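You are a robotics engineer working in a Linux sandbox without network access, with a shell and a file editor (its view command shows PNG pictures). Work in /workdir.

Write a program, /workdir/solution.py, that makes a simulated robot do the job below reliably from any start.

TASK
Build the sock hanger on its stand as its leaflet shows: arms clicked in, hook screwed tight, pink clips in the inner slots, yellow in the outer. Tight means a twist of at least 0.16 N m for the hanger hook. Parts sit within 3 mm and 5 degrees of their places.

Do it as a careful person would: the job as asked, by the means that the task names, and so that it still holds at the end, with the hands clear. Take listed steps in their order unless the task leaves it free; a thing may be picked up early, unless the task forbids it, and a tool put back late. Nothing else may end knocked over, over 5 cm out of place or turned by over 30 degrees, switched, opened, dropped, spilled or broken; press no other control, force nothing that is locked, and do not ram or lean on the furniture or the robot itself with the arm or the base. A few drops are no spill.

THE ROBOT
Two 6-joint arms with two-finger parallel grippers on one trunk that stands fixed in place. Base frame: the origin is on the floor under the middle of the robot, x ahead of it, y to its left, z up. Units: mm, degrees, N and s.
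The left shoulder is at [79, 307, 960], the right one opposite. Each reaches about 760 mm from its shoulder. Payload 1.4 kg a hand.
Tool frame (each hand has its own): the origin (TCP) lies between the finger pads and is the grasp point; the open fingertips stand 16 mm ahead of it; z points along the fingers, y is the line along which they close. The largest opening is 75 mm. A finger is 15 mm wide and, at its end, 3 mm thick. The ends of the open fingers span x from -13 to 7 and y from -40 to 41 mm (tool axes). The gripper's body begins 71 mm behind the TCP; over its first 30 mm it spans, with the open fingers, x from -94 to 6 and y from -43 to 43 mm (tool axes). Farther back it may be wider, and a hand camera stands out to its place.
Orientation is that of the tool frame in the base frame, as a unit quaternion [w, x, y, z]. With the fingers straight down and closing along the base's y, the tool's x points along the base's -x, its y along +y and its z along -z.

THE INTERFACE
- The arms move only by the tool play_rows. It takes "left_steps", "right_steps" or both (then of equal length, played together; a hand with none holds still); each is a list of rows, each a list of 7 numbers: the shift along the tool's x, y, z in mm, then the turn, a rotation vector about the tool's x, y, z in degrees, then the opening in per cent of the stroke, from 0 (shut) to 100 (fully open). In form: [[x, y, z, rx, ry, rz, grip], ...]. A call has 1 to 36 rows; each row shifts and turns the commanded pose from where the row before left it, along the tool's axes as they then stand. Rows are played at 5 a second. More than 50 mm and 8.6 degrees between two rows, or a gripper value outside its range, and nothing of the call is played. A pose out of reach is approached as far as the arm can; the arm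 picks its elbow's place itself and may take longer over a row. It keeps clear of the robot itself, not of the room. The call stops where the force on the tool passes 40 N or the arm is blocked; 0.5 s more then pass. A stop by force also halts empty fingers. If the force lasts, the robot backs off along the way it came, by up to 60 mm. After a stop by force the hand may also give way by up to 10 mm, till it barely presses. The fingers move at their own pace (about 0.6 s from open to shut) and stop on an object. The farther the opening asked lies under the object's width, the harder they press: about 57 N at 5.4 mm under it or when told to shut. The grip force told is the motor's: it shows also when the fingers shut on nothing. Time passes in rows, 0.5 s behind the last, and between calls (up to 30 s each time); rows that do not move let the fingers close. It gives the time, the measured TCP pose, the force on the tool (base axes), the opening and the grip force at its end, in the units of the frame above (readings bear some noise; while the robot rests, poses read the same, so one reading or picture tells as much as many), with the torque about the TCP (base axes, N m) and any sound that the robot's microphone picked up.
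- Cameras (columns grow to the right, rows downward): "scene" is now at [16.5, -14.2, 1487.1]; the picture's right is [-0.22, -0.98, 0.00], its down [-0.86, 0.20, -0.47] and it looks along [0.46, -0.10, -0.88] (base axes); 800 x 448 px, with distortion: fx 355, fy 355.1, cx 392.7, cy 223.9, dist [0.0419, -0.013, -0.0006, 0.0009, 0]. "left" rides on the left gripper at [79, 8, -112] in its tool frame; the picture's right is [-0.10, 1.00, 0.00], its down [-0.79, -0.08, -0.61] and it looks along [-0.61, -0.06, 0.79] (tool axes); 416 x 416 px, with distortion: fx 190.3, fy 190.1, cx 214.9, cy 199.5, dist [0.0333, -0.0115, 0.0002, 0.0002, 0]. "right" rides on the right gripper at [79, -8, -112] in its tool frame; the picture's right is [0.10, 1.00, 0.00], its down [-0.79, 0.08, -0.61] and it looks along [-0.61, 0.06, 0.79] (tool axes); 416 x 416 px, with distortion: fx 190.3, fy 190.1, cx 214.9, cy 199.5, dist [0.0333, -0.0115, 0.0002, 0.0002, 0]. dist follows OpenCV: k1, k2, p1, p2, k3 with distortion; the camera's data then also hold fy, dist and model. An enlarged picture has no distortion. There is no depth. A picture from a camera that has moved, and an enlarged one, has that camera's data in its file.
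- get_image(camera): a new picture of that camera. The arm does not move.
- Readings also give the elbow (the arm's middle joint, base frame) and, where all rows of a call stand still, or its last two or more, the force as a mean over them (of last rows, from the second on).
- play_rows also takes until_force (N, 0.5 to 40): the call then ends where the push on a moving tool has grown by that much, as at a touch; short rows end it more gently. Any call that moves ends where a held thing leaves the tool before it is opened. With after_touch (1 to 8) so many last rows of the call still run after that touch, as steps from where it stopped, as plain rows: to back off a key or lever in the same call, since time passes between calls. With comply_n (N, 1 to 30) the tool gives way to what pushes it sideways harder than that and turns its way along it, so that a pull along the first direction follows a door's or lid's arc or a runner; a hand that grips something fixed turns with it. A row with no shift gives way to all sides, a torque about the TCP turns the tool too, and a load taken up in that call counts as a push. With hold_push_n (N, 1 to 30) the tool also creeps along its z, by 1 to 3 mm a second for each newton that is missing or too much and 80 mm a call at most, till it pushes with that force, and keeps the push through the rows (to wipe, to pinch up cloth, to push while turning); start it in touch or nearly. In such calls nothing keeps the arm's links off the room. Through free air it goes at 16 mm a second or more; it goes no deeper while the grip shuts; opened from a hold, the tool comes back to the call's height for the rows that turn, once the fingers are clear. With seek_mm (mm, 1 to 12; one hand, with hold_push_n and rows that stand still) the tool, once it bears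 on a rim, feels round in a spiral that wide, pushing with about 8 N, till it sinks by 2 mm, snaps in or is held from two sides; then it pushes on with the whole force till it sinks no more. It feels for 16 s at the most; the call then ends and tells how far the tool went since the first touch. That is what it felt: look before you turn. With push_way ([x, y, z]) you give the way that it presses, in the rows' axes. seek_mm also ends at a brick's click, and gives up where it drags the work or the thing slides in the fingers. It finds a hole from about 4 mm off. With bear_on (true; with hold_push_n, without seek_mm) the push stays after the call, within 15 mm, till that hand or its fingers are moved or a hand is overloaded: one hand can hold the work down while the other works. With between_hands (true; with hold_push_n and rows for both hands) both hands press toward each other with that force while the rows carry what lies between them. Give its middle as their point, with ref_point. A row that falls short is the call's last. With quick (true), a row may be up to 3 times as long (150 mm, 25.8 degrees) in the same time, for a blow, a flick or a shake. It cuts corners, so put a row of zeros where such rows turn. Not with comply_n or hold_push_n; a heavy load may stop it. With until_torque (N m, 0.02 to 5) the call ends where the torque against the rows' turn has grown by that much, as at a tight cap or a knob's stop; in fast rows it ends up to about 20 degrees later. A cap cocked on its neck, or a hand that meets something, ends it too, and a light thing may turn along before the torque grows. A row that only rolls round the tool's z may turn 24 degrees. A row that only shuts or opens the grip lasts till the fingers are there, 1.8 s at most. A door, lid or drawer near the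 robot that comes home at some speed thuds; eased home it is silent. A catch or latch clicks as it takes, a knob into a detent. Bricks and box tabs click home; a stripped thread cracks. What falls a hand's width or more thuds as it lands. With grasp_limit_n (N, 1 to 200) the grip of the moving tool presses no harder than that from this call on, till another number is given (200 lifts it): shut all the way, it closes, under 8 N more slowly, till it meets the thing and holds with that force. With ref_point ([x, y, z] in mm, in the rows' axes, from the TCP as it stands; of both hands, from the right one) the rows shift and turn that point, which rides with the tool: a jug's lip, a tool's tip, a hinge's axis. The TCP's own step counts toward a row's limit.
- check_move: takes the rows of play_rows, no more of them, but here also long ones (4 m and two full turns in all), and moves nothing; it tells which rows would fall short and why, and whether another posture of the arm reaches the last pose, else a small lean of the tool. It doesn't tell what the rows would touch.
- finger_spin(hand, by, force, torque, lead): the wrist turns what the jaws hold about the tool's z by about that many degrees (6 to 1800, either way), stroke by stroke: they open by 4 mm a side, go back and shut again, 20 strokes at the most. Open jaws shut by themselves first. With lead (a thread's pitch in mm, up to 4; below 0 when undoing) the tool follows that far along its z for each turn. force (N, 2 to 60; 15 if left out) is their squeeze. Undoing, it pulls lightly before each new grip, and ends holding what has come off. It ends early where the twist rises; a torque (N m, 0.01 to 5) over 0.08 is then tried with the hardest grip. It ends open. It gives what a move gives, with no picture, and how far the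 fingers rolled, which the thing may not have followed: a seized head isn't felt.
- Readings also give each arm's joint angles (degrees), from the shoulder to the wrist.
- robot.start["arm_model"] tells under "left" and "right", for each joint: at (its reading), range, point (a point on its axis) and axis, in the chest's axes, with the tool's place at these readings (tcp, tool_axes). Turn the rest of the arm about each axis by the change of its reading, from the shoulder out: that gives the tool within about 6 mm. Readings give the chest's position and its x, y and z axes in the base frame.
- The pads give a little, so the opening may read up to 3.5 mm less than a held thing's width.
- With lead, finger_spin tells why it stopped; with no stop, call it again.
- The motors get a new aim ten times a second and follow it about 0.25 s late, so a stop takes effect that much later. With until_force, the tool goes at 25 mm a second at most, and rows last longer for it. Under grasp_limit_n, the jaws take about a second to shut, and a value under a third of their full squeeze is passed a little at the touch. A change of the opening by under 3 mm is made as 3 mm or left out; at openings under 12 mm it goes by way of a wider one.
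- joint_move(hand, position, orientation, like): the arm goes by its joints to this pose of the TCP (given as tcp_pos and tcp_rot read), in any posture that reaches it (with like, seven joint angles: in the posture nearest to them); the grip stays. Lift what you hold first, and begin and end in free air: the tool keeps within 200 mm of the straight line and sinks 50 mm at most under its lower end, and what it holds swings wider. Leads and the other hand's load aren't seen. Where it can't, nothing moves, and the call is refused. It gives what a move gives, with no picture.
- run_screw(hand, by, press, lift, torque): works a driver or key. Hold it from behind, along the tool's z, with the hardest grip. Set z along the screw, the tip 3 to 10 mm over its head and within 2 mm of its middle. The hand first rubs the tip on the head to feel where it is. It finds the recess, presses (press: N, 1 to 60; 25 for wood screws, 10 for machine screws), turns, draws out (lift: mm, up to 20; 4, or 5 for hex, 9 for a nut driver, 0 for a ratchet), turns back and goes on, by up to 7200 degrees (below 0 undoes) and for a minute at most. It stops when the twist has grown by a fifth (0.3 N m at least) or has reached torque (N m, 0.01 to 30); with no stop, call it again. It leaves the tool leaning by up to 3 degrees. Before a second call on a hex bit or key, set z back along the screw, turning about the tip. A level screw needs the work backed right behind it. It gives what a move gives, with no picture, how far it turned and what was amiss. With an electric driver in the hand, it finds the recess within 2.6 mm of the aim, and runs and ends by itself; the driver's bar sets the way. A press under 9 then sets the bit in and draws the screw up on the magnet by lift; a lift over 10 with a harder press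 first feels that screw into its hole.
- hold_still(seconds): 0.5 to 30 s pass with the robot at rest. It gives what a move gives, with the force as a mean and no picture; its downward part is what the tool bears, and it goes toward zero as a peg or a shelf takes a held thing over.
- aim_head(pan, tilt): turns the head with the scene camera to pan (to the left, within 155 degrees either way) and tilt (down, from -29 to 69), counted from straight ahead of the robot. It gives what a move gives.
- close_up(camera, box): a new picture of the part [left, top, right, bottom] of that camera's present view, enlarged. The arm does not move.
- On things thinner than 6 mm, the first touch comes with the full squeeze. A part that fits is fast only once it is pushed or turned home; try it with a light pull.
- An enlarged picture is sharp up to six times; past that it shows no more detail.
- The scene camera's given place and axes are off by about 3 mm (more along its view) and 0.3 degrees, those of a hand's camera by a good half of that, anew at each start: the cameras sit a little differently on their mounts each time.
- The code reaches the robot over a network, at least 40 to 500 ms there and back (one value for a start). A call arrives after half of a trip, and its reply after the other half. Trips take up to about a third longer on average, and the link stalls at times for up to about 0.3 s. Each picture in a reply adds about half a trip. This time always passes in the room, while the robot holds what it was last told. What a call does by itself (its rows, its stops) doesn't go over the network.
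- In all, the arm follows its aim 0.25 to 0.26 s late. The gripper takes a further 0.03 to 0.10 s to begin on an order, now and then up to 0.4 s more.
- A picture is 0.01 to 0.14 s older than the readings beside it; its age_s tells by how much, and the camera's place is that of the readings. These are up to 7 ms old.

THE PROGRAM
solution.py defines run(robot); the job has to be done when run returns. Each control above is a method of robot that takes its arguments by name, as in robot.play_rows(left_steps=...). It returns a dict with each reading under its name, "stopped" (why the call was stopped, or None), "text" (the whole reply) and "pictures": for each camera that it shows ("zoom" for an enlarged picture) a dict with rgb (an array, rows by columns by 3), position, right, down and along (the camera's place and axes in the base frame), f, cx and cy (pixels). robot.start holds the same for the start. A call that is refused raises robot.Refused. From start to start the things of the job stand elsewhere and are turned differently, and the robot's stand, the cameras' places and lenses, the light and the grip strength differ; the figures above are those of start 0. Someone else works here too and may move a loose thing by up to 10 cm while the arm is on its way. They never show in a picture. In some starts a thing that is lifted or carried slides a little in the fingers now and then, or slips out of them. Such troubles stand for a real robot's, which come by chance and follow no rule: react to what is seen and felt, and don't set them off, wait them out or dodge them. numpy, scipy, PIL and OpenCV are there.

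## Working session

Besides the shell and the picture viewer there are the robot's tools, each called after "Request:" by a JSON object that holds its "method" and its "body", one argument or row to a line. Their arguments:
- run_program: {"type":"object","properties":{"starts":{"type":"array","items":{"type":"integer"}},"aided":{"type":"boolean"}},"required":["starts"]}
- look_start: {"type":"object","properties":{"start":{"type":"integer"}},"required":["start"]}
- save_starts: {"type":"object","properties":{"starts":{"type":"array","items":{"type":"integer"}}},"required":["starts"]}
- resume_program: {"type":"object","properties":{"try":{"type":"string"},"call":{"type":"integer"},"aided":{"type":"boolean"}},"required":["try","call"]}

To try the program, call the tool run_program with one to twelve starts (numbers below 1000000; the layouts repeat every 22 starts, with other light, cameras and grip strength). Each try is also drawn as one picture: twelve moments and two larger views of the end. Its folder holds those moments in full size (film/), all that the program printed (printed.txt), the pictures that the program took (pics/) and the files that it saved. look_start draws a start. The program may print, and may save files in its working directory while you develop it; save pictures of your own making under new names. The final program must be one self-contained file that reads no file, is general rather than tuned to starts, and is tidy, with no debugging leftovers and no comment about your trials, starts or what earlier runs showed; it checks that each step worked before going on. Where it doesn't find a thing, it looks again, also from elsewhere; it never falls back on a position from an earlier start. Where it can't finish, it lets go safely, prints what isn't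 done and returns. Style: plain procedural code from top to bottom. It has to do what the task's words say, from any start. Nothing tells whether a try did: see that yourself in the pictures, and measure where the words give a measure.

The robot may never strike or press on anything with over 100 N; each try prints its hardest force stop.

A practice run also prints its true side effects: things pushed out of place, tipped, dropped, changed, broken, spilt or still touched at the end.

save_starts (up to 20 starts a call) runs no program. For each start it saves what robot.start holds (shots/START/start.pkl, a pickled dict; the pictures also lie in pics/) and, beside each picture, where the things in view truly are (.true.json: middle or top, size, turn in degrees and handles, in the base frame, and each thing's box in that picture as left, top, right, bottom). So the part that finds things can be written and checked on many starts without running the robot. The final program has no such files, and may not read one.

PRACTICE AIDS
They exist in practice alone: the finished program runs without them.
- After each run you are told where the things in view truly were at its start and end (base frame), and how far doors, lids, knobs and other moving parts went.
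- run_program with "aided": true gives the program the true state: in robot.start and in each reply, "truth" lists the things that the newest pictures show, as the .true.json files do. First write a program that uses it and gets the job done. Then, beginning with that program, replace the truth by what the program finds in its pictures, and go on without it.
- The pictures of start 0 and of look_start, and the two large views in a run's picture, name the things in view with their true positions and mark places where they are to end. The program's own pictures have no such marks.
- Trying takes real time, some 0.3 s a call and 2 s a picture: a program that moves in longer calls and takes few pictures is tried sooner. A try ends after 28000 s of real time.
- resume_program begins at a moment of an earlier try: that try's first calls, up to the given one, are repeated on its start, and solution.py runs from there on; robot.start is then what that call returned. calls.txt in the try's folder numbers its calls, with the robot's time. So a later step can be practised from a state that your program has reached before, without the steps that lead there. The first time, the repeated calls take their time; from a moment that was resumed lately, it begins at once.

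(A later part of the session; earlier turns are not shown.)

```bash
cd /workdir; ls; ls src tools exp; wc -l src/*; cat tools/build.sh; cat exp/common.py
```

```text
__pycache__
exp
pics
runs
shots
solution.py
src
start0
tools
exp:
b1.py
c1.py
common.py
k.pkl
m1.py
m2.py
m3.py
m4.py
m5.py
m6.py
m7.py
m8.py
m9.py
q1.py
q2.py
r1.py
s1.py
s7.pkl
survey.py

src:
10_geom.py
20_shape.py
25_kit.py
30_fit.py
40_move.py
50_start.py
55_world.py
60_survey.py
70_plan.py
75_carry.py
80_build.py

tools:
b2.py
ba.py
base.py
build.sh
cal1.py
cal2.py
cl.py
clipfit.py
d1.py
dev.py
e1.py
e2.py
e3.py
e4.py
e5.py
fing.py
fit.py
fits.py
hookfit.py
hubs.pkl
kin0.py
lay.py
lg.sh
mk.sh
mont.py
mounts.pkl
mv.py
ov.sh
p1.py
p2.py
p3.py
p4.py
p5.py
p6.py
p7.py
p8.py
p9.py
r1.py
r2.py
r3.py
resume.sh
shots.py
sub.py
t1.py
t10.py
t2.py
t3.py
t4.py
t5.py
t6.py
t7.py
t8.py
t9.py
  179 src/10_geom.py
  177 src/20_shape.py
   47 src/25_kit.py
  119 src/30_fit.py
  167 src/40_move.py
   99 src/50_start.py
  125 src/55_world.py
  217 src/60_survey.py
  154 src/70_plan.py
  174 src/75_carry.py
  360 src/80_build.py
 1818 total
#!/bin/bash
# build.sh [experiment.py]
cd /workdir; cat src/*.py "$@" > solution.py; python3 -m py_compile solution.py && wc -l solution.py
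import pickle,os,time,traceback
np.set_printoptions(precision=2,suppress=True,linewidth=170)
_log=open('log.txt','w');_print=print
def print(*a):
    _print(*a,file=_log);_log.flush()
def extra(r):
    return [l for l in r['text'].split('\n') if l and not l.startswith(('left_','right_','clock','chest','head','left joints','right joints','stops so far'))]
def show(h,tag='',T=None):
    r=now['reply'];W=where(h)
    print(tag,h[0],'t',r['clock'],W[:3,3],'' if T is None else np.r_[W[:3,3]-T[:3,3],rotvec(W@inv(T))],'F',force(h),'op',opening(h),r['stopped'] or '',extra(r) or '')
def save(name):
    pickle.dump({k:v for k,v in now.items() if k!='robot'},open(name+'.pkl','wb'))
def load(robot,name):
    now.update(pickle.load(open(name,'rb')));now.update(robot=Counted(robot),reply=robot.start);_calls[0]=int(name[-8:-4])
def snap(cam,P,r,tag=''):
    C=eye_of(cam);pts=apply(inv(C),np.array(P,float)+np.vstack([np.eye(3),-np.eye(3)])*r)
    return close_up(cam,pts,2)
def draw(p,m,X,cover=(),scale=2,im=None,col=(255,0,0)):
    if im is None:im=cv2.resize(p['rgb'],None,fx=scale,fy=scale,interpolation=cv2.INTER_CUBIC)
    for u in in_sight(p,m,X,cover)[1]:
        cv2.circle(im,tuple(int(v) for v in((u+.5)*scale-.5)*16),12,col,-1,cv2.LINE_AA,4)
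    return im
_sight=sight;_n=[0];_calls=[0]
class Counted:
    def __init__(s,r):s.r=r;s.start=r.start;s.Refused=r.Refused
    def __getattr__(s,k):
        f=getattr(s.r,k)
        def g(**a):
            _calls[0]+=1;return f(**a)
        return g
def sight(camera,shape,guesses,reach,give,cover=(),focus=None):
    import sys
    f=_sight(camera,shape,guesses,reach,give,cover,focus);_n[0]+=1
    if 'picture' in f:
        im=draw(f['picture'],shape,f['view'],f['cover'],1.5);cv2.putText(im,f"{_n[0]} {f['share']:.2f} {f['count']}",(5,30),0,1,(0,255,0),2)
        cv2.imwrite(f'fit{_n[0]:03d}.jpg',im[:,:,::-1],[1,80])
    print('   fit',_n[0],sys._getframe(1).f_code.co_name,camera[0],round(f['share'],2),f['count'],between(guesses[0],f['frame']))
    return f
_play=play
def play(hand,steps,**o):
    import sys
    d=_play(hand,steps,**o);r=now['reply']
    if r['stopped'] or extra(r) or 'hold_push_n' in o or abs(force(hand)).max()>16:show(hand,'   play#%d %s %s'%(_calls[0],sys._getframe(2).f_code.co_name,o.get('hold_push_n','')))
    return d
_choose=choose
def choose(*a):
    save('at%04d'%_calls[0]);print('--- call',_calls[0],'real',round(time.time()-_t0))
    return _choose(*a)
_settle=settle
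def settle(hand,target,*a):
    c=_calls[0];_settle(hand,target,*a);m=between(where(hand),target)
    if size(m[:3])>1.2:print('   settle',_calls[0]-c,m,round(reserve(hand,target)))
_survey=survey
def survey():
    _survey();print('survey',[(t['kind'],t['frame'][:3,3].round().tolist(),round(lean(t['frame']))) for t in now['things'] if t['site']=='table'],sum(t['site']=='hole' for t in now['things']),'built',len(now['built']),'twist',round(now['twist'],1))
_panorama=panorama
def panorama():
    p=_panorama();cv2.imwrite('pano%04d.jpg'%_calls[0],p['rgb'][:,:,::-1],[1,95]);save('sv%04d'%_calls[0]);return p
_run=run;_t0=time.time()
def run(robot):
    try:
        (main if 'main' in globals() else lambda r:_run(Counted(r)))(robot)
    except Exception:
        t=traceback.format_exc();print(t);_print(t[-130:])
    _print([l[8:60].strip() for l in open('log.txt') if l.startswith(('SETBACK','LEFT'))]);_print('calls',_calls[0],'real',round(time.time()-_t0),'built',len(now.get('built',())))
```

```bash
cd /workdir; cat src/10_geom* src/20_shape* src/25_kit*
```

```text
import functools
import itertools

import cv2
import numpy as np
from scipy.optimize import least_squares
from scipy.spatial import ConvexHull
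from scipy.spatial.transform import Rotation

HANDS = ("left", "right")
SIDE = {"left": 1, "right": -1}
UP = np.array([0.0, 0.0, 1.0])
EYE = np.eye(4)


# ---------------------------------------------------------------- frames

def rot(vector):
    return cv2.Rodrigues(np.radians(np.asarray(vector, float)))[0]


def rotvec(frame):
    return np.degrees(Rotation.from_matrix(frame[:3, :3]).as_rotvec())


def pose(place=(0, 0, 0), turn=(0, 0, 0)):
    """A 4 x 4 frame from a place and a rotation vector (degrees) or matrix."""
    frame = np.eye(4)
    frame[:3, 3] = place
    frame[:3, :3] = turn if np.ndim(turn) == 2 else rot(turn)
    return frame


def spin(angle, place=(0, 0, 0)):
    return pose(place, (0, 0, angle))


def inv(frame):
    return pose(-frame[:3, :3].T @ frame[:3, 3], frame[:3, :3].T)


def apply(frame, points):
    return np.asarray(points, float) @ frame[:3, :3].T + frame[:3, 3]


def nudged(frame, step):
    return frame @ pose(step[:3], step[3:6])


def between(first, second):
    """The step (shift and turn, in the first frame's axes) from one frame to the other."""
    step = inv(first) @ second
    return np.r_[step[:3, 3], rotvec(step)]


def raised(frame, height):
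    return pose((0, 0, height)) @ frame


def swung(frame, axis, angle):
    """A frame turned clockwise about the upright through a point."""
    return spin(-angle, axis) @ pose(-axis) @ frame


def size(vector):
    return float(np.linalg.norm(vector))


def unit(vector):
    return np.asarray(vector, float) / size(vector)


def bearing(vector):
    return float(np.degrees(np.arctan2(vector[1], vector[0])))


def lean(frame):
    return float(np.degrees(np.arccos(np.clip(frame[2, 2], -1, 1))))


def wrap(angle, period=360):
    return (angle + period / 2) % period - period / 2


def tool_pose(place, heading, tilt):
    """Fingers down, leaning by tilt toward the heading; the camera trails behind them."""
    return pose(place, rot((0, 0, heading)) @ rot((0, -tilt, 0)) @ np.diag([-1.0, 1, -1]))


# ---------------------------------------------------------------- the robot's arms

JOINT_LOW = np.array([-148, -88, 28, -88, 2, -118.0])
JOINT_HIGH = np.array([173, 118, 175, 88, 178, 118.0])
FLANGE = pose((-44, 0, -166.3), np.diag([-1.0, 1, -1]))


def shoulder(hand):
    return np.array([60, 300 * SIDE[hand], 960.0])


def links(hand, q):
    """The frames of the six joints and of the tool."""
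    s = SIDE[hand]
    frames = [spin(-s * q[0], shoulder(hand))]
    for place, turn in (((20, 0, 0), (0, q[1], 0)), ((0, 0, 264), (0, q[2] - 90, 0)),
                        ((245, 0, 60), (0, q[3] - 90, 0)), ((0, 0, -74), (s * (q[4] - 90), 0, 0)),
                        ((0, 0, 0), (0, 0, s * q[5]))):
        frames.append(frames[-1] @ pose(place, turn))
    return frames + [frames[-1] @ FLANGE]


def joints_for(hand, tool, longest=None):
    """The joint angles for one pose or many. Out of reach, the elbow's angle falls below its limit;
    with longest, the wrist is drawn in to that distance from the shoulder instead."""
    s = SIDE[hand]
    wrist = tool @ inv(FLANGE)
    x, y, z = np.moveaxis(wrist[..., :3, 3] - shoulder(hand), -1, 0)
    swing = np.arctan2(y, x)
    ahead = wrist[..., 0, :3] * np.cos(swing)[..., None] + wrist[..., 1, :3] * np.sin(swing)[..., None]
    aside = wrist[..., 1, :3] * np.cos(swing)[..., None] - wrist[..., 0, :3] * np.sin(swing)[..., None]
    pitch = np.arctan2(ahead[..., 2], wrist[..., 2, 2])
    out, up = np.hypot(x, y) - 20 + 74 * np.sin(pitch), z + 74 * np.cos(pitch)
    upper, fore = 264, np.hypot(245, 60)
    span = np.clip(np.hypot(out, up), 30, longest or upper + fore - 1e-6)
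    short = 0 if longest else np.maximum(0, np.hypot(out, up) - span) / 50
    q2 = np.arctan2(out, up) - np.arccos((upper ** 2 + span ** 2 - fore ** 2) / (2 * upper * span))
    q3 = np.arccos((span ** 2 - upper ** 2 - fore ** 2) / (2 * upper * fore)) + np.arctan2(60, 245)
    return np.degrees(np.stack([-s * swing, q2, q3 - short, pitch - q2 - q3 + np.pi,
                                np.pi / 2 - s * np.arcsin(np.clip(aside[..., 2], -1, 1)),
                                s * np.arctan2(aside[..., 0], aside[..., 1])], -1))


def sag(hand, q):
    """How far the arm's own weight bends its joints."""
    frames = links(hand, q)
    masses = [(1.2, apply(frames[1], (0, 0, 140))), (1.0, apply(frames[2], (130, 0, 50))),
              (0.4, apply(frames[3], (0, 0, -50))), (0.8, apply(frames[5], (0, 0, -60)))]
    bends = np.zeros(6)
    for j, axis, softness in ((1, 1, 0.04), (2, 1, 0.06), (3, 1, 0.53), (4, 0, 1.5 * SIDE[hand])):
        arm = sum(mass * (place - frames[j][:3, 3]) for mass, place in masses[j - 1:]) * 0.00981
        bends[j] = softness * (arm[0] * frames[j][1, axis] - arm[1] * frames[j][0, axis])
    return bends


def read_pose(reply, hand):
    w, x, y, z = reply[hand + "_tcp_rot"]
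    return pose(reply[hand + "_tcp_pos"], Rotation.from_quat([x, y, z, w]).as_matrix())


# ---------------------------------------------------------------- cameras

def camera_pose(picture):
    u, _, v = np.linalg.svd(np.array([picture["right"], picture["down"], picture["along"]], float).T)
    return pose(picture["position"], u @ v)


def pixels(picture, points):
    """Where points, given in the camera's frame, show in the picture."""
    points = np.atleast_2d(points)
    x, y = points[:, 0] / points[:, 2], points[:, 1] / points[:, 2]
    if "dist" in picture:
        k1, k2, p1, p2, k3 = picture["dist"]
        r = np.minimum(x * x + y * y, 2.5)
        g = 1 + k1 * r + k2 * r * r + k3 * r ** 3
        x, y = x * g + 2 * p1 * x * y + p2 * (r + 2 * x * x), y * g + p1 * (r + 2 * y * y) + 2 * p2 * x * y
    return np.c_[picture["f"] * x + picture["cx"], picture.get("fy", picture["f"]) * y + picture["cy"]]


def rays(picture, spots):
    """Directions, in the camera's frame, through spots of the picture."""
    lens = np.array([[picture["f"], 0, picture["cx"]], [0, picture.get("fy", picture["f"]), picture["cy"]], [0, 0, 1.0]])
    flat = cv2.undistortPoints(np.array(spots, float).reshape(-1, 1, 2), lens, np.array(picture.get("dist", [0] * 5), float))
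    return np.c_[flat[:, 0], np.ones(len(flat))]


def on_level(picture, camera, spots, height):
    ways = rays(picture, spots) @ camera[:3, :3].T
    return camera[:3, 3] + ways * ((height - camera[2, 3]) / ways[:, 2:])


# ---------------------------------------------------------------- shapes
# A shape is (edges, solids). A row of edges holds a point, the edge's direction, the normals
# of its two faces and whether these belong to one curved face. A solid is a set of half spaces.

def solid(points):
    return np.unique(ConvexHull(np.asarray(points, float)).equations.round(5), axis=0)


def column(outline, bottom, top):
    return [(x, y, z) for x, y in outline for z in (bottom, top)]


def circle(radius, count=48):
    angle = np.arange(count) * 2 * np.pi / count
    return np.c_[radius * np.cos(angle), radius * np.sin(angle)]


def oblong(x0, x1, y0, y1):
    return [(x0, y0), (x1, y0), (x1, y1), (x0, y1)]


def edge(start, end, first, second, curved=False):
    start, end = np.array(start, float), np.array(end, float)
    count = max(1, round(size(end - start) / 1.2))
    return [[*(start + (end - start) * (i + 0.5) / count), *unit(end - start), *first, *second, curved]
            for i in range(count)]


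def prism(outline, bottom, top, lid=True, foot=True, sides=True):
    corners = np.array(outline, float)
    runs = np.roll(corners, -1, 0) - corners
    normals = [unit((run[1], -run[0], 0)) for run in runs]
    rows = []
    for i, (a, b) in enumerate(zip(corners, corners + runs)):
        if lid:
            rows += edge((*a, top), (*b, top), UP, normals[i])
        if foot:
            rows += edge((*a, bottom), (*b, bottom), -UP, normals[i])
        if sides:
            rows += edge((*a, bottom), (*a, top), normals[i - 1], normals[i], normals[i - 1] @ normals[i] > 0.85)
    return np.array(rows)


def slab(outline, bottom, top, **which):
    return prism(outline, bottom, top, **which), [solid(column(outline, bottom, top))]


def drum(radius, bottom, top, count=48, **which):
    return prism(circle(radius, count), bottom, top, **which), [solid(column(circle(radius, 16), bottom, top))]


def placed(shape, frame):
    edges = shape[0].copy()
    edges[:, :3] = apply(frame, edges[:, :3])
    for k in (3, 6, 9):
        edges[:, k:k + 3] = edges[:, k:k + 3] @ frame[:3, :3].T
    back = inv(frame)
    return edges, [s @ back for s in shape[1]]


def joined(*shapes):
    return np.vstack([s[0] for s in shapes]), [part for s in shapes for part in s[1]]


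def hub_shape():
    """Origin: the middle of the hub's top face; the pockets lie at multiples of 60 degrees."""
    mouth = prism(oblong(14.8, 33.3, -6.35, 6.35), -1, 0, foot=False, sides=False)
    mouth[:, 9:12] = UP
    return joined(drum(38, -17.7, 0, 96), drum(12, 0, 9.7, foot=False), drum(3, 9.7, 20.5, 24, foot=False, lid=False),
                  *[placed((mouth, []), spin(60 * k)) for k in range(6)])


def stand_shape():
    return joined(drum(42, -89.3, -81.4, 96), drum(32.5, -26.6, -17.7, 64, lid=False),
                  drum(12, -81.4, -26.6, lid=False, foot=False))


def arm_shape():
    """Origin: on the hub's axis, level with the bar's underside; x runs outward."""
    def slot(x):
        return [(x - 11, -6), (x - 11, -12), (x - 5.5, -12), (x - 2.55, -7), (x - 2.55, 2.55), (x + 2.55, 2.55),
                (x + 2.55, -7), (x + 5.5, -12), (x + 11, -12)]
    outline = ([(15, -6)] + slot(76) + [(87, -6)] + slot(125)
               + [(136, 9), (114, 9), (114, 6), (87, 6), (87, 9), (65, 9), (65, 6), (15, 6)])
    peg, point = oblong(15, 33, -6, 6), oblong(16.5, 31.5, -4.5, 4.5)
    edges = np.vstack([prism(outline, 0, 9), prism(peg, -8.7, 0, lid=False, foot=False),
                       prism(point, -10.3, 0, lid=False, sides=False)])
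    solids = [solid(column(oblong(15, 73.4, -6, 6), 0, 9)), solid(column(oblong(78.6, 122.4, -6, 6), 0, 9)),
              solid(column(peg, -8.7, 0) + column(point, -10.3, 0))]
    for x in (76, 125):
        solids.append(solid(column(oblong(x - 11, x + 11, 2.55, 9), 0, 9)))
        solids += [solid(column([(x + s * 11, -12), (x + s * 5.5, -12), (x + s * 2.55, -7), (x + s * 2.55, 9),
                                 (x + s * 11, 9)], 0, 9)) for s in (1, -1)]
    return edges, solids


def bevel(radius, bottom, top):
    """The upper rim of a chamfer."""
    rim = prism(circle(radius, 32), bottom, top, foot=False, sides=False)
    rim[:, 9:12] = (rim[:, 9:12] + UP) / np.sqrt(2)
    return rim, [solid(column(circle(radius, 16), bottom, top))]


def hook_shape():
    """Origin: the middle of the collar's underside; the open side of the loop faces x."""
    parts = [drum(18.95, 0, 12.5), bevel(15.45, 12.5, 15.9)]
    for a, b in zip(WIRE, WIRE[1:]):
        way = unit(b - a)
        parts.append(placed(drum(4, 0, size(b - a), 16, lid=False, foot=False),
                            pose(a, np.c_[np.cross((0, 1, 0), way), (0, 1, 0), way])))
    return joined(*parts)


def clip_shape():
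    """Origin: the middle of the head's underside; x runs along the crossbar."""
    outline = [(1.7, -47.4), (0.3, -53), (0.3, -74), (3.85, -74), (6.2, -62.5), (5.75, -49.4), (8.85, -23.4), (6.1, -23.4)]
    edges = prism(outline, -4.85, 4.85)
    solids = [solid(column(part, -4.85, 4.85)) for part in ([outline[0]] + outline[5:], outline[:6])]
    leg = placed((edges[(edges[:, 0] > 1.69) | (edges[:, 1] < -73.9)], solids), pose(turn=(90, 0, 0)))
    return joined(drum(6.5, 0, 10.7, 32), bevel(5, 10.7, 12.25), drum(1.8, -19.6, 0, 16, lid=False, foot=False),
                  slab(oblong(-8.6, 8.6, -2.5, 2.5), -23.9, -19.6), leg, placed(leg, spin(180)))


def block_shape():
    """Origin: the middle of the underside; the holes stand in two rows along y."""
    mouth = prism(oblong(-8.65, 8.65, -5.8, 5.8), 29, 30, foot=False, sides=False)
    mouth[:, 9:12] = UP
    return joined(slab(oblong(-40, 40, -130, 130), 0, 30), *[placed((mouth, []), pose((*hole[:2, 3], 0))) for hole in HOLES])


def depth_in(points, solids):
    """How far each point is outside of the solids; inside it is below zero."""
    return np.min([(points @ planes[:, :3].T + planes[:, 3]).max(1) for planes in solids], axis=0)


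def cloud(shape, gap):
    """Points spread through a shape's bulk."""
    corners = shape[0][:, :3]
    grid = np.stack(np.meshgrid(*[np.linspace(a + 0.2, b - 0.2, int((b - a) / gap) + 2)
                                  for a, b in zip(corners.min(0), corners.max(0))]), -1).reshape(-1, 3)
    return grid[depth_in(grid, shape[1]) < 0]


def hand_parts(opening):
    """The corners of the two fingers, the gripper's body, its motor and its camera, in the tool's frame."""
    outline = [(5.5, 16, 2.8), (-6, 16, 2.8), (6, -11, 8), (-30, -11, 8), (8, -62, 26), (-90, -62, 26), (-75, -45, 18)]
    fingers = [[(x, s * (opening / 2 + y), z) for x, z, thick in outline for y in (0, thick)] for s in (1, -1)]
    return fingers + [column(oblong(-94, 8, -45, 45), -100, -62), column(circle(36, 12) - (44, 0), -200, -100),
                      apply(pose((79, 0, -112), (0, -37.7, 0)), column(oblong(-15, 15, -23, 23), -28, 2)),
                      column(oblong(-8, 79, -12, 12), -140, -130)]


def skin(corners, gap):
    """Points spread over the faces of a convex body."""
    corners, points = np.array(corners, float), []
    for a, b, c in corners[ConvexHull(corners).simplices]:
        n = int(2 * max(size(b - a), size(c - a), size(c - b)) / gap) + 1
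        points += [a + (b - a) * i / n + (c - a) * j / n for i in range(n + 1) for j in range(n + 1 - i)]
    points = np.array(points)
    return np.vstack([corners, points[np.unique(np.round(points / gap), axis=0, return_index=True)[1]]])


def fingertip_shape(opening):
    """The fingertips' outline as the hand's own camera sees it."""
    line = np.array([(-17.2, 0.06, 3.2), (-5.9, 0.12, 16), (5.1, 0.12, 15.65), (5.1, 2.8, 15.45), (5.1, 7.5, -10.8)])
    lines = [(line + (0, opening / 2, 0)) * (1, s, 1) for s in (1, -1)]
    return np.array([row for line in lines for a, b in zip(line, line[1:]) for row in edge(a, b, UP, -UP)]), []


WIRE = np.array([(0, 0, 16), (0, 0, 26), (-1.9, 0, 31)]
                + [(18 * np.cos(a), 0, 54 + 18 * np.sin(a)) for a in np.radians(np.linspace(223, -3, 11))])
HOLES = [pose((x, y, 80.5)) for x in (-22, 22) for y in range(-110, 111, 44)]
LEAFLET_FACE = pose(turn=(60, 0, 0))
LEAFLET = placed(slab(oblong(-210, 210, 0, 297), -1, 0, foot=False, sides=False), LEAFLET_FACE)
HUB, STAND, ARM, HOOK, CLIP, BLOCK = hub_shape(), stand_shape(), arm_shape(), hook_shape(), clip_shape(), block_shape()



# ---------------------------------------------------------------- the parts of the kit
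# rests: a part's frames over a spot of the table, one for each way in which it can lie there.
# grips: the tool's frames in the part's frame, by heading and tilt; fine tells which leave the part untouched.

TABLE, HUB_TOP = 720.0, 809.5
TILTS = np.arange(-135, 136, 5)


def resting(shape, middle, up, height=0):
    up = unit(up)
    axis = np.cross(up, UP) if abs(up[2]) < 0.9999 else (1, 0, 0)
    frame = pose(turn=unit(axis) * np.degrees(np.arccos(up[2]))) @ pose(-np.array(middle))
    return raised(frame, height - apply(frame, shape[0][:, :3])[:, 2].min())


def part(shape, middle, ups, gap=1.6):
    return dict(shape=shape, bulk=cloud(shape, gap), points=cloud(shape, 2.2 * gap), middle=np.array(middle, float),
                rests=[resting(shape, middle, up[:3], *up[3:]) for up in ups])


def pinch(spot, heading, tilt):
    """The tool's pose with the fingertips' middle on a spot, but no part of them over 5.5 mm below it."""
    tool = tool_pose(spot, heading, tilt) @ pose((0, 0, -12))
    return raised(tool, max(0, spot[2] - 5.5 - apply(tool, [(5.5, 0, 16), (-6, 0, 16)])[:, 2].min()))


def grips(shape, spot, headings, thick, wide):
    """Grips on a spot where the part is so thick; the fingers come so wide apart."""
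    frames = np.array([[pinch(spot, heading, tilt) for tilt in TILTS] for heading in headings])
    solids, points = [solid(corners) for corners in hand_parts(thick + 0.8)], shape[0][::4, :3]
    fine = [[min(depth_in(p, solids[:2]).min(), depth_in(p, solids[2:]).min() - 4) > 0
             for p in (apply(inv(grip), points) for grip in row)] for row in frames]
    return dict(grips=frames, fine=np.array(fine), spot=np.array(spot, float), thick=thick, wide=wide)


KIT = dict(arm=dict(part(ARM, (75, 0, 0), [(0, 0, 1, 7.2), (-0.098, 0, 1), (0, 0, -1), (0, 1, 0), (0, -1, 0)]),
                    **grips(ARM, (27, 0, 8.3), (0, 180), 12, 28)),
           hook=dict(part(HOOK, (0, 0, 10), [(0, 0, 1), (0.29, -0.94, -0.19), (0.29, 0.94, -0.19)]),
                     **grips(HOOK, (0, 0, 8.2), range(0, 360, 10), 38, 64)),
           pink=dict(part(CLIP, (0, 0, -30), [(0, 1, -0.02), (1, 0, -0.07)]),
                     **grips(CLIP, (0, 0, 8.2), range(0, 360, 10), 13, 30)),
           block=part(BLOCK, (0, 0, 0), [(0, 0, 1)], 3.5))
KIT["yellow"] = KIT["pink"]
COUNTS = dict(arm=6, hook=1, pink=6, yellow=6)
HUB_POINTS = cloud(joined(HUB, STAND), 1.8)
```

```bash
cd /workdir; cat src/30_fit* src/40_move* src/50_start*
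```

```text
# ---------------------------------------------------------------- fitting shapes to pictures
# "view" is a shape's frame in the camera's frame; "cover" lists solids, in the camera's frame, that may hide it.

def hidden(points, eye, solids, margin):
    hit = np.zeros(len(points), bool)
    ways = eye - points
    for planes in solids:
        depth, rate = points @ planes[:, :3].T + planes[:, 3] - margin, ways @ planes[:, :3].T
        cross = -depth / np.where(rate == 0, 1e-9, rate)
        hit |= np.where(rate < 0, cross, 0).max(1).clip(0) < np.where(rate >= 0, cross, 1).min(1).clip(None, 1)
    return hit


def in_sight(picture, shape, view, cover=(), border=4):
    """The edge points that should show: their rows, spots and normals in the picture."""
    edges = shape[0]
    eye = inv(view)[:3, 3]
    ways = eye - edges[:, :3]
    ways /= np.linalg.norm(ways, axis=1)[:, None]
    a, b = (ways * edges[:, 6:9]).sum(1), (ways * edges[:, 9:12]).sum(1)
    points = apply(view, edges[:, :3])
    rows = np.flatnonzero(((a * b < 0) | ((edges[:, 12] == 0) & (np.minimum(a, b) > 0.15))) & (points[:, 2] > 20))
    spots = pixels(picture, points[rows])
    rows = rows[((spots > border) & (spots < np.array(picture["rgb"].shape[1::-1]) - border)).all(1)]
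    rows = rows[~hidden(edges[rows, :3], eye, shape[1], -0.15)]
    rows = rows[~hidden(points[rows], np.zeros(3), cover, 1.0)]
    spots = pixels(picture, points[rows])
    along = pixels(picture, apply(view, edges[rows, :3] + 0.3 * edges[rows, 3:6])) - spots
    length = np.linalg.norm(along, axis=1)
    plain = length * points[rows, 2] > 0.06 * picture["f"]
    return rows[plain], spots[plain], (along[plain] / length[plain, None])[:, ::-1] * (-1, 1)


def toned(picture):
    """The picture smoothed, with its dark parts lifted."""
    if "toned" not in picture:
        picture["toned"] = 14 * np.sqrt(cv2.GaussianBlur(picture["rgb"].astype(np.float32), (0, 0), 0.8) + 20)
    return picture["toned"]


def nearest_edges(picture, spots, normals, span):
    """How far along its normal each spot is from an edge of the picture, and that edge's weight."""
    steps = np.arange(-span - 1, span + 1.01, 0.5)
    profile = 0
    for side in (-1.5, 0, 1.5):
        grid = ((spots + side * normals[:, ::-1] * (1, -1))[:, None] + steps[None, :, None] * normals[:, None]).astype(np.float32)
        profile = profile + cv2.remap(toned(picture), grid[..., 0], grid[..., 1], cv2.INTER_LINEAR, borderMode=cv2.BORDER_REPLICATE) / 3
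    slope, steps = np.linalg.norm(profile[:, 2:] - profile[:, :-2], axis=2), steps[1:-1]
    peaks = (slope[:, 1:-1] >= slope[:, :-2]) & (slope[:, 1:-1] > slope[:, 2:])
    merit = peaks * np.minimum(slope[:, 1:-1], 18) * np.exp(-(steps[1:-1] / span) ** 2)
    i, j = np.arange(len(spots)), merit.argmax(1) + 1
    a, b, c = slope[i, j - 1], slope[i, j], slope[i, j + 1]
    offsets = steps[j] + np.clip(0.25 * (a - c) / np.minimum(a - 2 * b + c, -1e-6), -0.5, 0.5)
    return offsets, np.clip((b - 2) / 8, 0, 1) * (merit.max(1) > 0)


def refine(picture, shape, view, cover=(), give=(10, 10, 10, 6, 6, 6), spans=(8, 6, 4, 3, 2, 2)):
    """Pulls a shape onto the picture's edges; give is how far (mm, degrees) it may be from view.

    Returns the new view, the share of its edges found, their count and the fit's information matrix."""
    step, stiffness = np.zeros(6), np.diag(1 / np.array(give, float) ** 2)
    for span in spans:
        now = nudged(view, step)
        rows, spots, normals = in_sight(picture, shape, now, cover)
        if len(rows) < 12:
            return dict(view=view, share=0.0, count=0, info=np.zeros((6, 6)))
        offsets, weights = nearest_edges(picture, spots, normals, span)
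        points = shape[0][rows, :3]
        slopes = np.array([((pixels(picture, apply(nudged(view, step + d), points)) - spots) * normals).sum(1) / 0.01
                           for d in np.eye(6) * 0.01]).T
        change, scale = np.zeros(6), max(0.5, span / 4)
        for k in range(8):
            trust = 0.3 * weights / (1 + ((slopes @ change - offsets) / (scale * (3 if k < 2 else 1))) ** 2)
            info = slopes.T @ (slopes * trust[:, None])
            change = np.linalg.solve(info + stiffness, slopes.T @ (trust * offsets) - stiffness @ step)
        step = step + change
    share = float(np.mean((abs(slopes @ change - offsets) < 1.2) & (weights > 0.15)))
    return dict(view=nudged(view, step), share=share, count=len(rows), info=info)


def edge_maps(picture, shrink):
    """For eight directions, how plainly the shrunk picture has an edge across each."""
    key = ("maps", shrink)
    if key not in picture:
        small = cv2.resize(toned(picture), None, fx=1 / shrink, fy=1 / shrink, interpolation=cv2.INTER_AREA)
        dx, dy = cv2.Sobel(small, cv2.CV_32F, 1, 0) / 4, cv2.Sobel(small, cv2.CV_32F, 0, 1) / 4
        slope = np.array([np.linalg.norm(dx * np.cos(a) + dy * np.sin(a), axis=2) for a in np.arange(8) * np.pi / 8], np.float32)
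        plain = np.clip((slope - 2 * np.roll(slope, 4, 0) - 2) / 25, 0, 1)
        picture[key] = np.array([cv2.GaussianBlur(m, (0, 0), 1.0) for m in plain - 0.5 * plain.mean(0)])
    return picture[key]


def slide(picture, shape, view, cover, reach, shrink):
    """The best of all sideways shifts of a view, up to reach pixels: its merit and the shifted view."""
    rows, spots, normals = in_sight(picture, shape, view, cover, -reach / 2)
    if len(rows) < 12:
        return -1.0, view
    pick = np.linspace(0, len(rows) - 1, min(len(rows), 240)).astype(int)
    n = int(reach / shrink) + 1
    maps = np.pad(edge_maps(picture, shrink), ((0, 0), (2 * n + 2,) * 2, (2 * n + 2,) * 2))
    cells = np.round((spots[pick] + 0.5) / shrink - 0.5).astype(int) + n + 2
    ways = np.round(np.arctan2(normals[pick, 1], normals[pick, 0]) * 8 / np.pi).astype(int) % 8
    merit = sum(maps[k, y:y + 2 * n + 1, x:x + 2 * n + 1] for k, (x, y) in zip(ways, cells)) / len(pick)
    shift = (np.array(np.unravel_index(merit.argmax(), merit.shape)[::-1]) - n) * shrink
    middle = apply(view, shape[0][rows, :3]).mean(0)
    way = rays(picture, pixels(picture, middle) + shift)[0]
    return float(merit.max() * np.sqrt(len(rows))), pose(unit(way) * size(middle) - middle) @ view


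def search(picture, shape, views, reach, cover=(), give=(10, 10, 10, 6, 6, 6), grain=1.2):
    """The best fit among several guessed views, each of which may be off sideways by reach (mm)."""
    scale = picture["f"] / apply(views[0], shape[0][:, :3].mean(0))[2]
    shrink = int(np.clip(round(grain * scale), 1, 8))
    tries = sorted((slide(picture, shape, v, cover, reach * scale, shrink) for v in views), key=lambda t: -t[0])
    spans = [s for s in (12, 8, 6, 4) if s <= 2 * shrink + 2] + [3, 3, 2, 2]
    fits = [refine(picture, shape, view, cover, give, spans) for _, view in tries[:2 + len(tries) // 8]]
    return max(fits, key=lambda fit: (fit["share"] - 0.3) * fit["count"])


# ---------------------------------------------------------------- where the hands truly are
# Each arm's errors: six joint offsets, the shoulder's shift (3) and lean (2), the camera's turn (3).

USUAL_ERRORS = np.array([0, 0, 0, 0, 0, 0, 2.1, 0, -2.2, 0, -1.0, 0, 0, 0])
ERROR_SPREAD = np.array([1, 0.6, 0.7, 2.5, 1.5, 2.5, 8, 5, 3, 0.15, 0.3, 0.15, 0.15, 0.15])
DEAD_BAND = np.array([0.05, 0.22, 0.1, 0.2, 0.23, 0.25])

now = {}


class Trouble(Exception):
    """A step that did not work out."""


def footing(hand, errors):
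    return pose(shoulder(hand) + errors[6:9], (*errors[9:11], 0)) @ pose(-shoulder(hand))


def true_pose(hand, reading, errors=None):
    errors = now["errors"][hand] if errors is None else errors
    q = joints_for(hand, reading)
    return footing(hand, errors) @ links(hand, q + errors[:6] + sag(hand, q))[-1] @ inv(links(hand, q)[-1]) @ reading


def reading_for(hand, tool):
    """What the motors will read when the tool is truly at this pose."""
    errors = now["errors"][hand]
    tool = inv(footing(hand, errors)) @ tool
    q = joints_for(hand, tool)
    return links(hand, q - errors[:6] - sag(hand, q))[-1] @ inv(links(hand, q)[-1]) @ tool


def reserve(hand, tool):
    """Degrees left to a joint's limit or mm to the trunk, for one pose or many; below zero it is out of reach."""
    errors = now["errors"][hand]
    q = joints_for(hand, inv(footing(hand, errors)) @ tool) - errors[:6]
    ahead = (tool[..., 0, :] @ np.array([(-44, 0, -166, 1), (-44, 0, -100, 1), (79, 0, -112, 1)]).T - (240, 246, 188)).min(-1)
    return np.minimum(np.minimum(q - JOINT_LOW, JOINT_HIGH - q).min(-1), ahead)


def where(hand):
    return true_pose(hand, read_pose(now["reply"], hand))


def mount(hand, errors=None):
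    """The hand's camera in its tool's frame."""
    return now["mount"][hand] @ pose(turn=(now["errors"][hand] if errors is None else errors)[11:14])


def learn_from(hand, fit):
    """Adds a sight of the hub to what is known of an arm's errors."""
    noise = np.linalg.inv(fit["info"] + 1e-6 * np.eye(6)) + np.diag([0.6, 0.6, 0.4, 0.07, 0.07, 0.12]) ** 2
    sights = now["sights"][hand]
    sights.append((read_pose(now["reply"], hand), fit["view"], now["hub"], np.linalg.cholesky(np.linalg.inv(noise)).T))

    def misses(errors):
        return np.concatenate([weigh @ between(view, inv(true_pose(hand, reading, errors) @ mount(hand, errors)) @ hub)
                               for reading, view, hub, weigh in sights])

    errors = now["errors"][hand]
    slopes = np.array([(misses(errors + d) - misses(errors)) / 0.01 for d in np.eye(14) * 0.01]).T
    for _ in range(4):
        miss = misses(errors)
        trust = np.repeat(1 / (1 + (miss.reshape(-1, 6) ** 2).sum(1) / 25), 6) if len(sights) > 3 else np.ones(len(miss))
        errors = errors - np.linalg.solve(slopes.T @ (slopes * trust[:, None]) + np.diag(ERROR_SPREAD ** -2.0),
                                          slopes.T @ (trust * miss) + (errors - USUAL_ERRORS) / ERROR_SPREAD ** 2)
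    now["errors"][hand] = errors


# ---------------------------------------------------------------- moving

def opening(hand):
    return now["reply"][hand + "_opening"]


def force(hand):
    return np.array(now["reply"][hand + "_wrist_force"], float)


def play(hand, steps, **options):
    """Plays steps (tool axes) and tells whether all of them were played."""
    rows = [[*map(float, step), float(np.clip(now["width"][hand] / 0.75, 0, 100))] for step in steps]
    for i in range(0, len(rows), 36):
        now["reply"] = now["robot"].play_rows(**{hand + "_steps": rows[i:i + 36]}, **options)
        if now["reply"]["stopped"] or "out of reach" in now["reply"]["text"]:
            return False
    return True


def steps_along(start, poses, pace, turn):
    steps = []
    for end in poses:
        whole = between(start, end)
        count = max(1, int(np.ceil(max(size(whole[:3]) / pace, size(whole[3:]) / turn))))
        frames = [nudged(start, whole * i / count) for i in range(count + 1)]
        steps += [between(a, b) for a, b in zip(frames, frames[1:])]
        start = end
    return steps


def move(hand, *poses, pace=40, turn=8, rest=1, **options):
    """Takes the tool through true poses and tells whether it got there. The command leads each joint by its friction."""
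    aims = [read_pose(now["reply"], hand)] + [reading_for(hand, p) for p in poses]
    q = joints_for(hand, np.array(aims))
    lead = np.clip(3 * (q[-1] - q[-2]), -DEAD_BAND, DEAD_BAND)
    start, aims[-1] = links(hand, q[0] + now["slack"][hand])[-1], links(hand, q[-1] + lead)[-1]
    done = play(hand, steps_along(start, aims[1:], pace, turn) + [np.zeros(6)] * rest, **options)
    lag = q[-1] - joints_for(hand, read_pose(now["reply"], hand))
    now["slack"][hand] = (lead + 0.5 * lag * (abs(lag).max() < 2.5)) * done
    return done or not now["reply"]["stopped"] and abs(between(where(hand), poses[-1])).max() < 4


def wind(hand, angle, **options):
    """Swings the tool clockwise about the hub's axis, in steps that do not strain against what it holds."""
    start, axis, count = where(hand), now["hub"][:3, 3], int(abs(angle) / 6) + 1
    aims = [reading_for(hand, swung(start, axis, angle * i / count)) for i in range(count + 1)]
    now["slack"][hand] = np.zeros(6)
    return play(hand, steps_along(aims[0], aims[1:], 40, 8) + [np.zeros(6)], **options)


def settle(hand, target, within=0.6, tries=5):
    """In free air: works off what the soft joints leave between the tool and its target."""
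    for _ in range(tries):
        miss = between(where(hand), target)
        if size(miss[:3]) < within and size(miss[3:]) < within:
            break
        move(hand, target, pace=20)


def set_width(hand, width, rest=4, **options):
    now["width"][hand] = width
    play(hand, [np.zeros(6)] * rest, **options)


# ---------------------------------------------------------------- looking

def close_up(camera, points, margin=6):
    """An enlarged picture that holds points given in the camera's frame."""
    lens = now["lens"][camera]
    frame = np.array(lens["rgb"].shape[1::-1], float)
    spots = pixels(lens, points[points[:, 2] > 20]).clip(0, frame)
    box = frame * np.clip(np.max((np.ptp(spots, axis=0) + 2 * margin) / frame), 1 / 6, 1)
    corner = np.clip((spots.min(0) + spots.max(0) - box) / 2, 0, frame - box)
    return now["robot"].close_up(camera=camera, box=[int(round(v)) for v in (*corner, *(corner + box))])["pictures"]["zoom"]


def eye_of(camera):
    return now["scene"] if camera == "scene" else where(camera) @ mount(camera)


def own_fingers(hand):
    return [solid(corners) @ mount(hand) for corners in hand_parts(opening(hand))[:3]]


def sight(camera, shape, guesses, reach, give, cover=(), focus=None):
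    """Fits a shape near its guessed frames, off by up to reach (mm); cover lists solids in the base frame."""
    eye = eye_of(camera)
    views = [inv(eye) @ guess for guess in guesses]
    points = np.vstack([apply(view, shape[0][::5, :3] if focus is None else focus) for view in views])
    if np.median(points[:, 2]) < 40:
        return dict(frame=guesses[0], view=views[0], share=0.0, count=0, info=np.zeros((6, 6)))
    picture = close_up(camera, points, 3 + reach * now["lens"][camera]["f"] / np.median(points[:, 2]))
    cover = [part @ eye for part in cover] + (own_fingers(camera) if camera in HANDS else [])
    fit = search(picture, shape, views, reach, cover, give)
    return dict(fit, frame=eye @ fit["view"], picture=picture, cover=cover)


# ---------------------------------------------------------------- getting ready

def rest_pose(hand):
    return tool_pose((250, 480 * SIDE[hand], 1010), 10 * SIDE[hand], 10)


def overhead(picture, height, cell):
    """The scene picture redrawn as a plan of the level at this height; rows run along x."""
    x, y = np.meshgrid(np.arange(150, 850, cell), np.arange(-520, 520, cell), indexing="ij")
    spots = pixels(picture, apply(inv(now["scene"]), np.c_[x.ravel(), y.ravel(), np.full(x.size, height)]))
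    spots = spots.reshape(*x.shape, 2).astype(np.float32)
    return cv2.remap(picture["rgb"], spots[..., 0], spots[..., 1], cv2.INTER_LINEAR), np.dstack([x, y])


def find_hub(picture):
    plan, places = overhead(picture, HUB_TOP, 2.0)
    x, y = np.meshgrid(np.arange(-22, 23) * 2.0, np.arange(-22, 23) * 2.0, indexing="ij")
    scores = []
    for yaw in range(0, 60, 10):
        angle, radius = np.radians(wrap(np.degrees(np.arctan2(y, x)) - yaw, 60)), np.hypot(x, y)
        face = (radius < 38) & ~((abs(radius * np.cos(angle) - 24) < 9.3) & (abs(radius * np.sin(angle)) < 6.4))
        scores.append(cv2.matchTemplate(plan.min(2).astype(np.float32), cv2.GaussianBlur(face.astype(np.float32), (0, 0), 1),
                                        cv2.TM_CCOEFF_NORMED))
    scores, shape = np.array(scores), joined(HUB, STAND)
    for _ in range(4):
        k, i, j = np.unravel_index(scores.argmax(), scores.shape)
        scores[:, max(0, i - 15):i + 15, max(0, j - 15):j + 15] = -1
        view = inv(now["scene"]) @ spin(10 * k, (*places[i + 22, j + 22], HUB_TOP))
        fit = search(close_up("scene", apply(view, shape[0][:, :3])), shape, [view, view @ spin(5), view @ spin(-5)], 10,
                     give=(10, 10, 0.01, 0.01, 0.01, 6))
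        hub = now["scene"] @ fit["view"]
        if fit["share"] > 0.55:
            way = hub[:3, 3] - now["scene"][:3, 3]
            return spin(bearing(hub[:3, 0]), hub[:3, 3] + way * (HUB_TOP - hub[2, 3]) / way[2])
    raise Trouble("the hub was not found")


def find_mount(hand):
    """Finds where the hand's camera sits from its picture of the open fingertips against the wall."""
    given = now["mount"][hand]
    for heading, tilt in ((0, 55), (-25, 62), (-10, 30)):
        move(hand, tool_pose((330, 480 * SIDE[hand], 1030), heading * SIDE[hand], tilt), rest=2)
        shape = fingertip_shape(opening(hand))
        picture = close_up(hand, apply(inv(given), shape[0][:, :3]), 12)
        fit = search(picture, shape, [pose((0, 0, d)) @ inv(given) for d in (-6, -3, 0, 3, 6)], 6,
                     give=(4, 4, 4, 0.05, 0.05, 0.05), grain=0.6)
        if fit["share"] > 0.8:
            now["mount"][hand] = pose(inv(fit["view"])[:3, 3], given[:3, :3])
            return


def sight_hub(hand, reach, shape, cover=()):
    """Fits the hub in the hand's camera, where it may be off by reach (mm)."""
    view = inv(eye_of(hand)) @ now["hub"]
    picture = close_up(hand, apply(view, shape[0][:, :3]), 4 + reach * now["lens"][hand]["f"] / view[2, 3])
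    give = np.array([1, 1, 1, 0.4, 0.4, 0.4]) * min(reach, 10)
    return search(picture, shape, [view], reach, own_fingers(hand) + list(cover), give)


def learn_arm(hand):
    """Views the hub from several postures to learn how the arm truly stands."""
    hub, shape = now["hub"][:3, 3], joined(HUB, STAND)
    outward = bearing(hub - shoulder(hand))
    for around, back, height, swing, tilt in ((0, 130, 130, 0, 20), (0, 70, 90, 25, 30), (25, 150, 90, 45, 0), (50, 100, 110, -10, 10),
                                              (-20, 90, 90, -20, 45), (-25, 160, 80, -45, -5), (-50, 110, 110, 5, 20)):
        way = outward + around
        target = tool_pose(hub + rot((0, 0, way)) @ (-back, 0, height), way + swing, tilt)
        while reserve(hand, target) < 8:
            target = pose(rot((0, 0, outward)) @ (-10, 0, 0)) @ target
        move(hand, target, rest=2)
        for reach in ((45, 4) if len(now["sights"][hand]) < 1 else (15,) if len(now["sights"][hand]) < 3 else (8,)):
            fit = sight_hub(hand, reach, shape)
            if fit["share"] > 0.65:
                learn_from(hand, fit)
    if len(now["sights"][hand]) < 4:
        raise Trouble("the %s hand's camera does not make out the hub" % hand)
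    move(hand, rest_pose(hand))


def get_ready(robot):
    start = robot.start
    now.update(robot=robot, reply=start, lens=start["pictures"], width={h: 75 for h in HANDS}, sights={h: [] for h in HANDS},
               errors={h: USUAL_ERRORS for h in HANDS}, slack={h: np.zeros(6) for h in HANDS},
               twist=0.0, tight=0, moves=0, nudges=0, built={}, things=[], shunned=[], holding=None,
               mount={h: inv(read_pose(start, h)) @ camera_pose(start["pictures"][h]) for h in HANDS})
    for hand in HANDS:
        find_mount(hand)
        move(hand, rest_pose(hand))
    now["reply"] = robot.aim_head(pan=0, tilt=55)
    picture = robot.get_image(camera="scene")["pictures"]["scene"]
    now["scene"], now["overview"] = camera_pose(picture), picture
    now["hub"] = find_hub(picture)
    now["ground"] = ConvexHull(now["hub"][:2, 3] + circle(250, 16))
    u, v = pixels(picture, inv(now["scene"])[:3] @ now["hub"][:, 3])[0].astype(int)
    now["white"] = np.percentile(picture["rgb"][v - 10:v + 11, u - 10:u + 11], 85, axis=(0, 1)).astype(np.float32)
    for hand in HANDS:
        learn_arm(hand)
```

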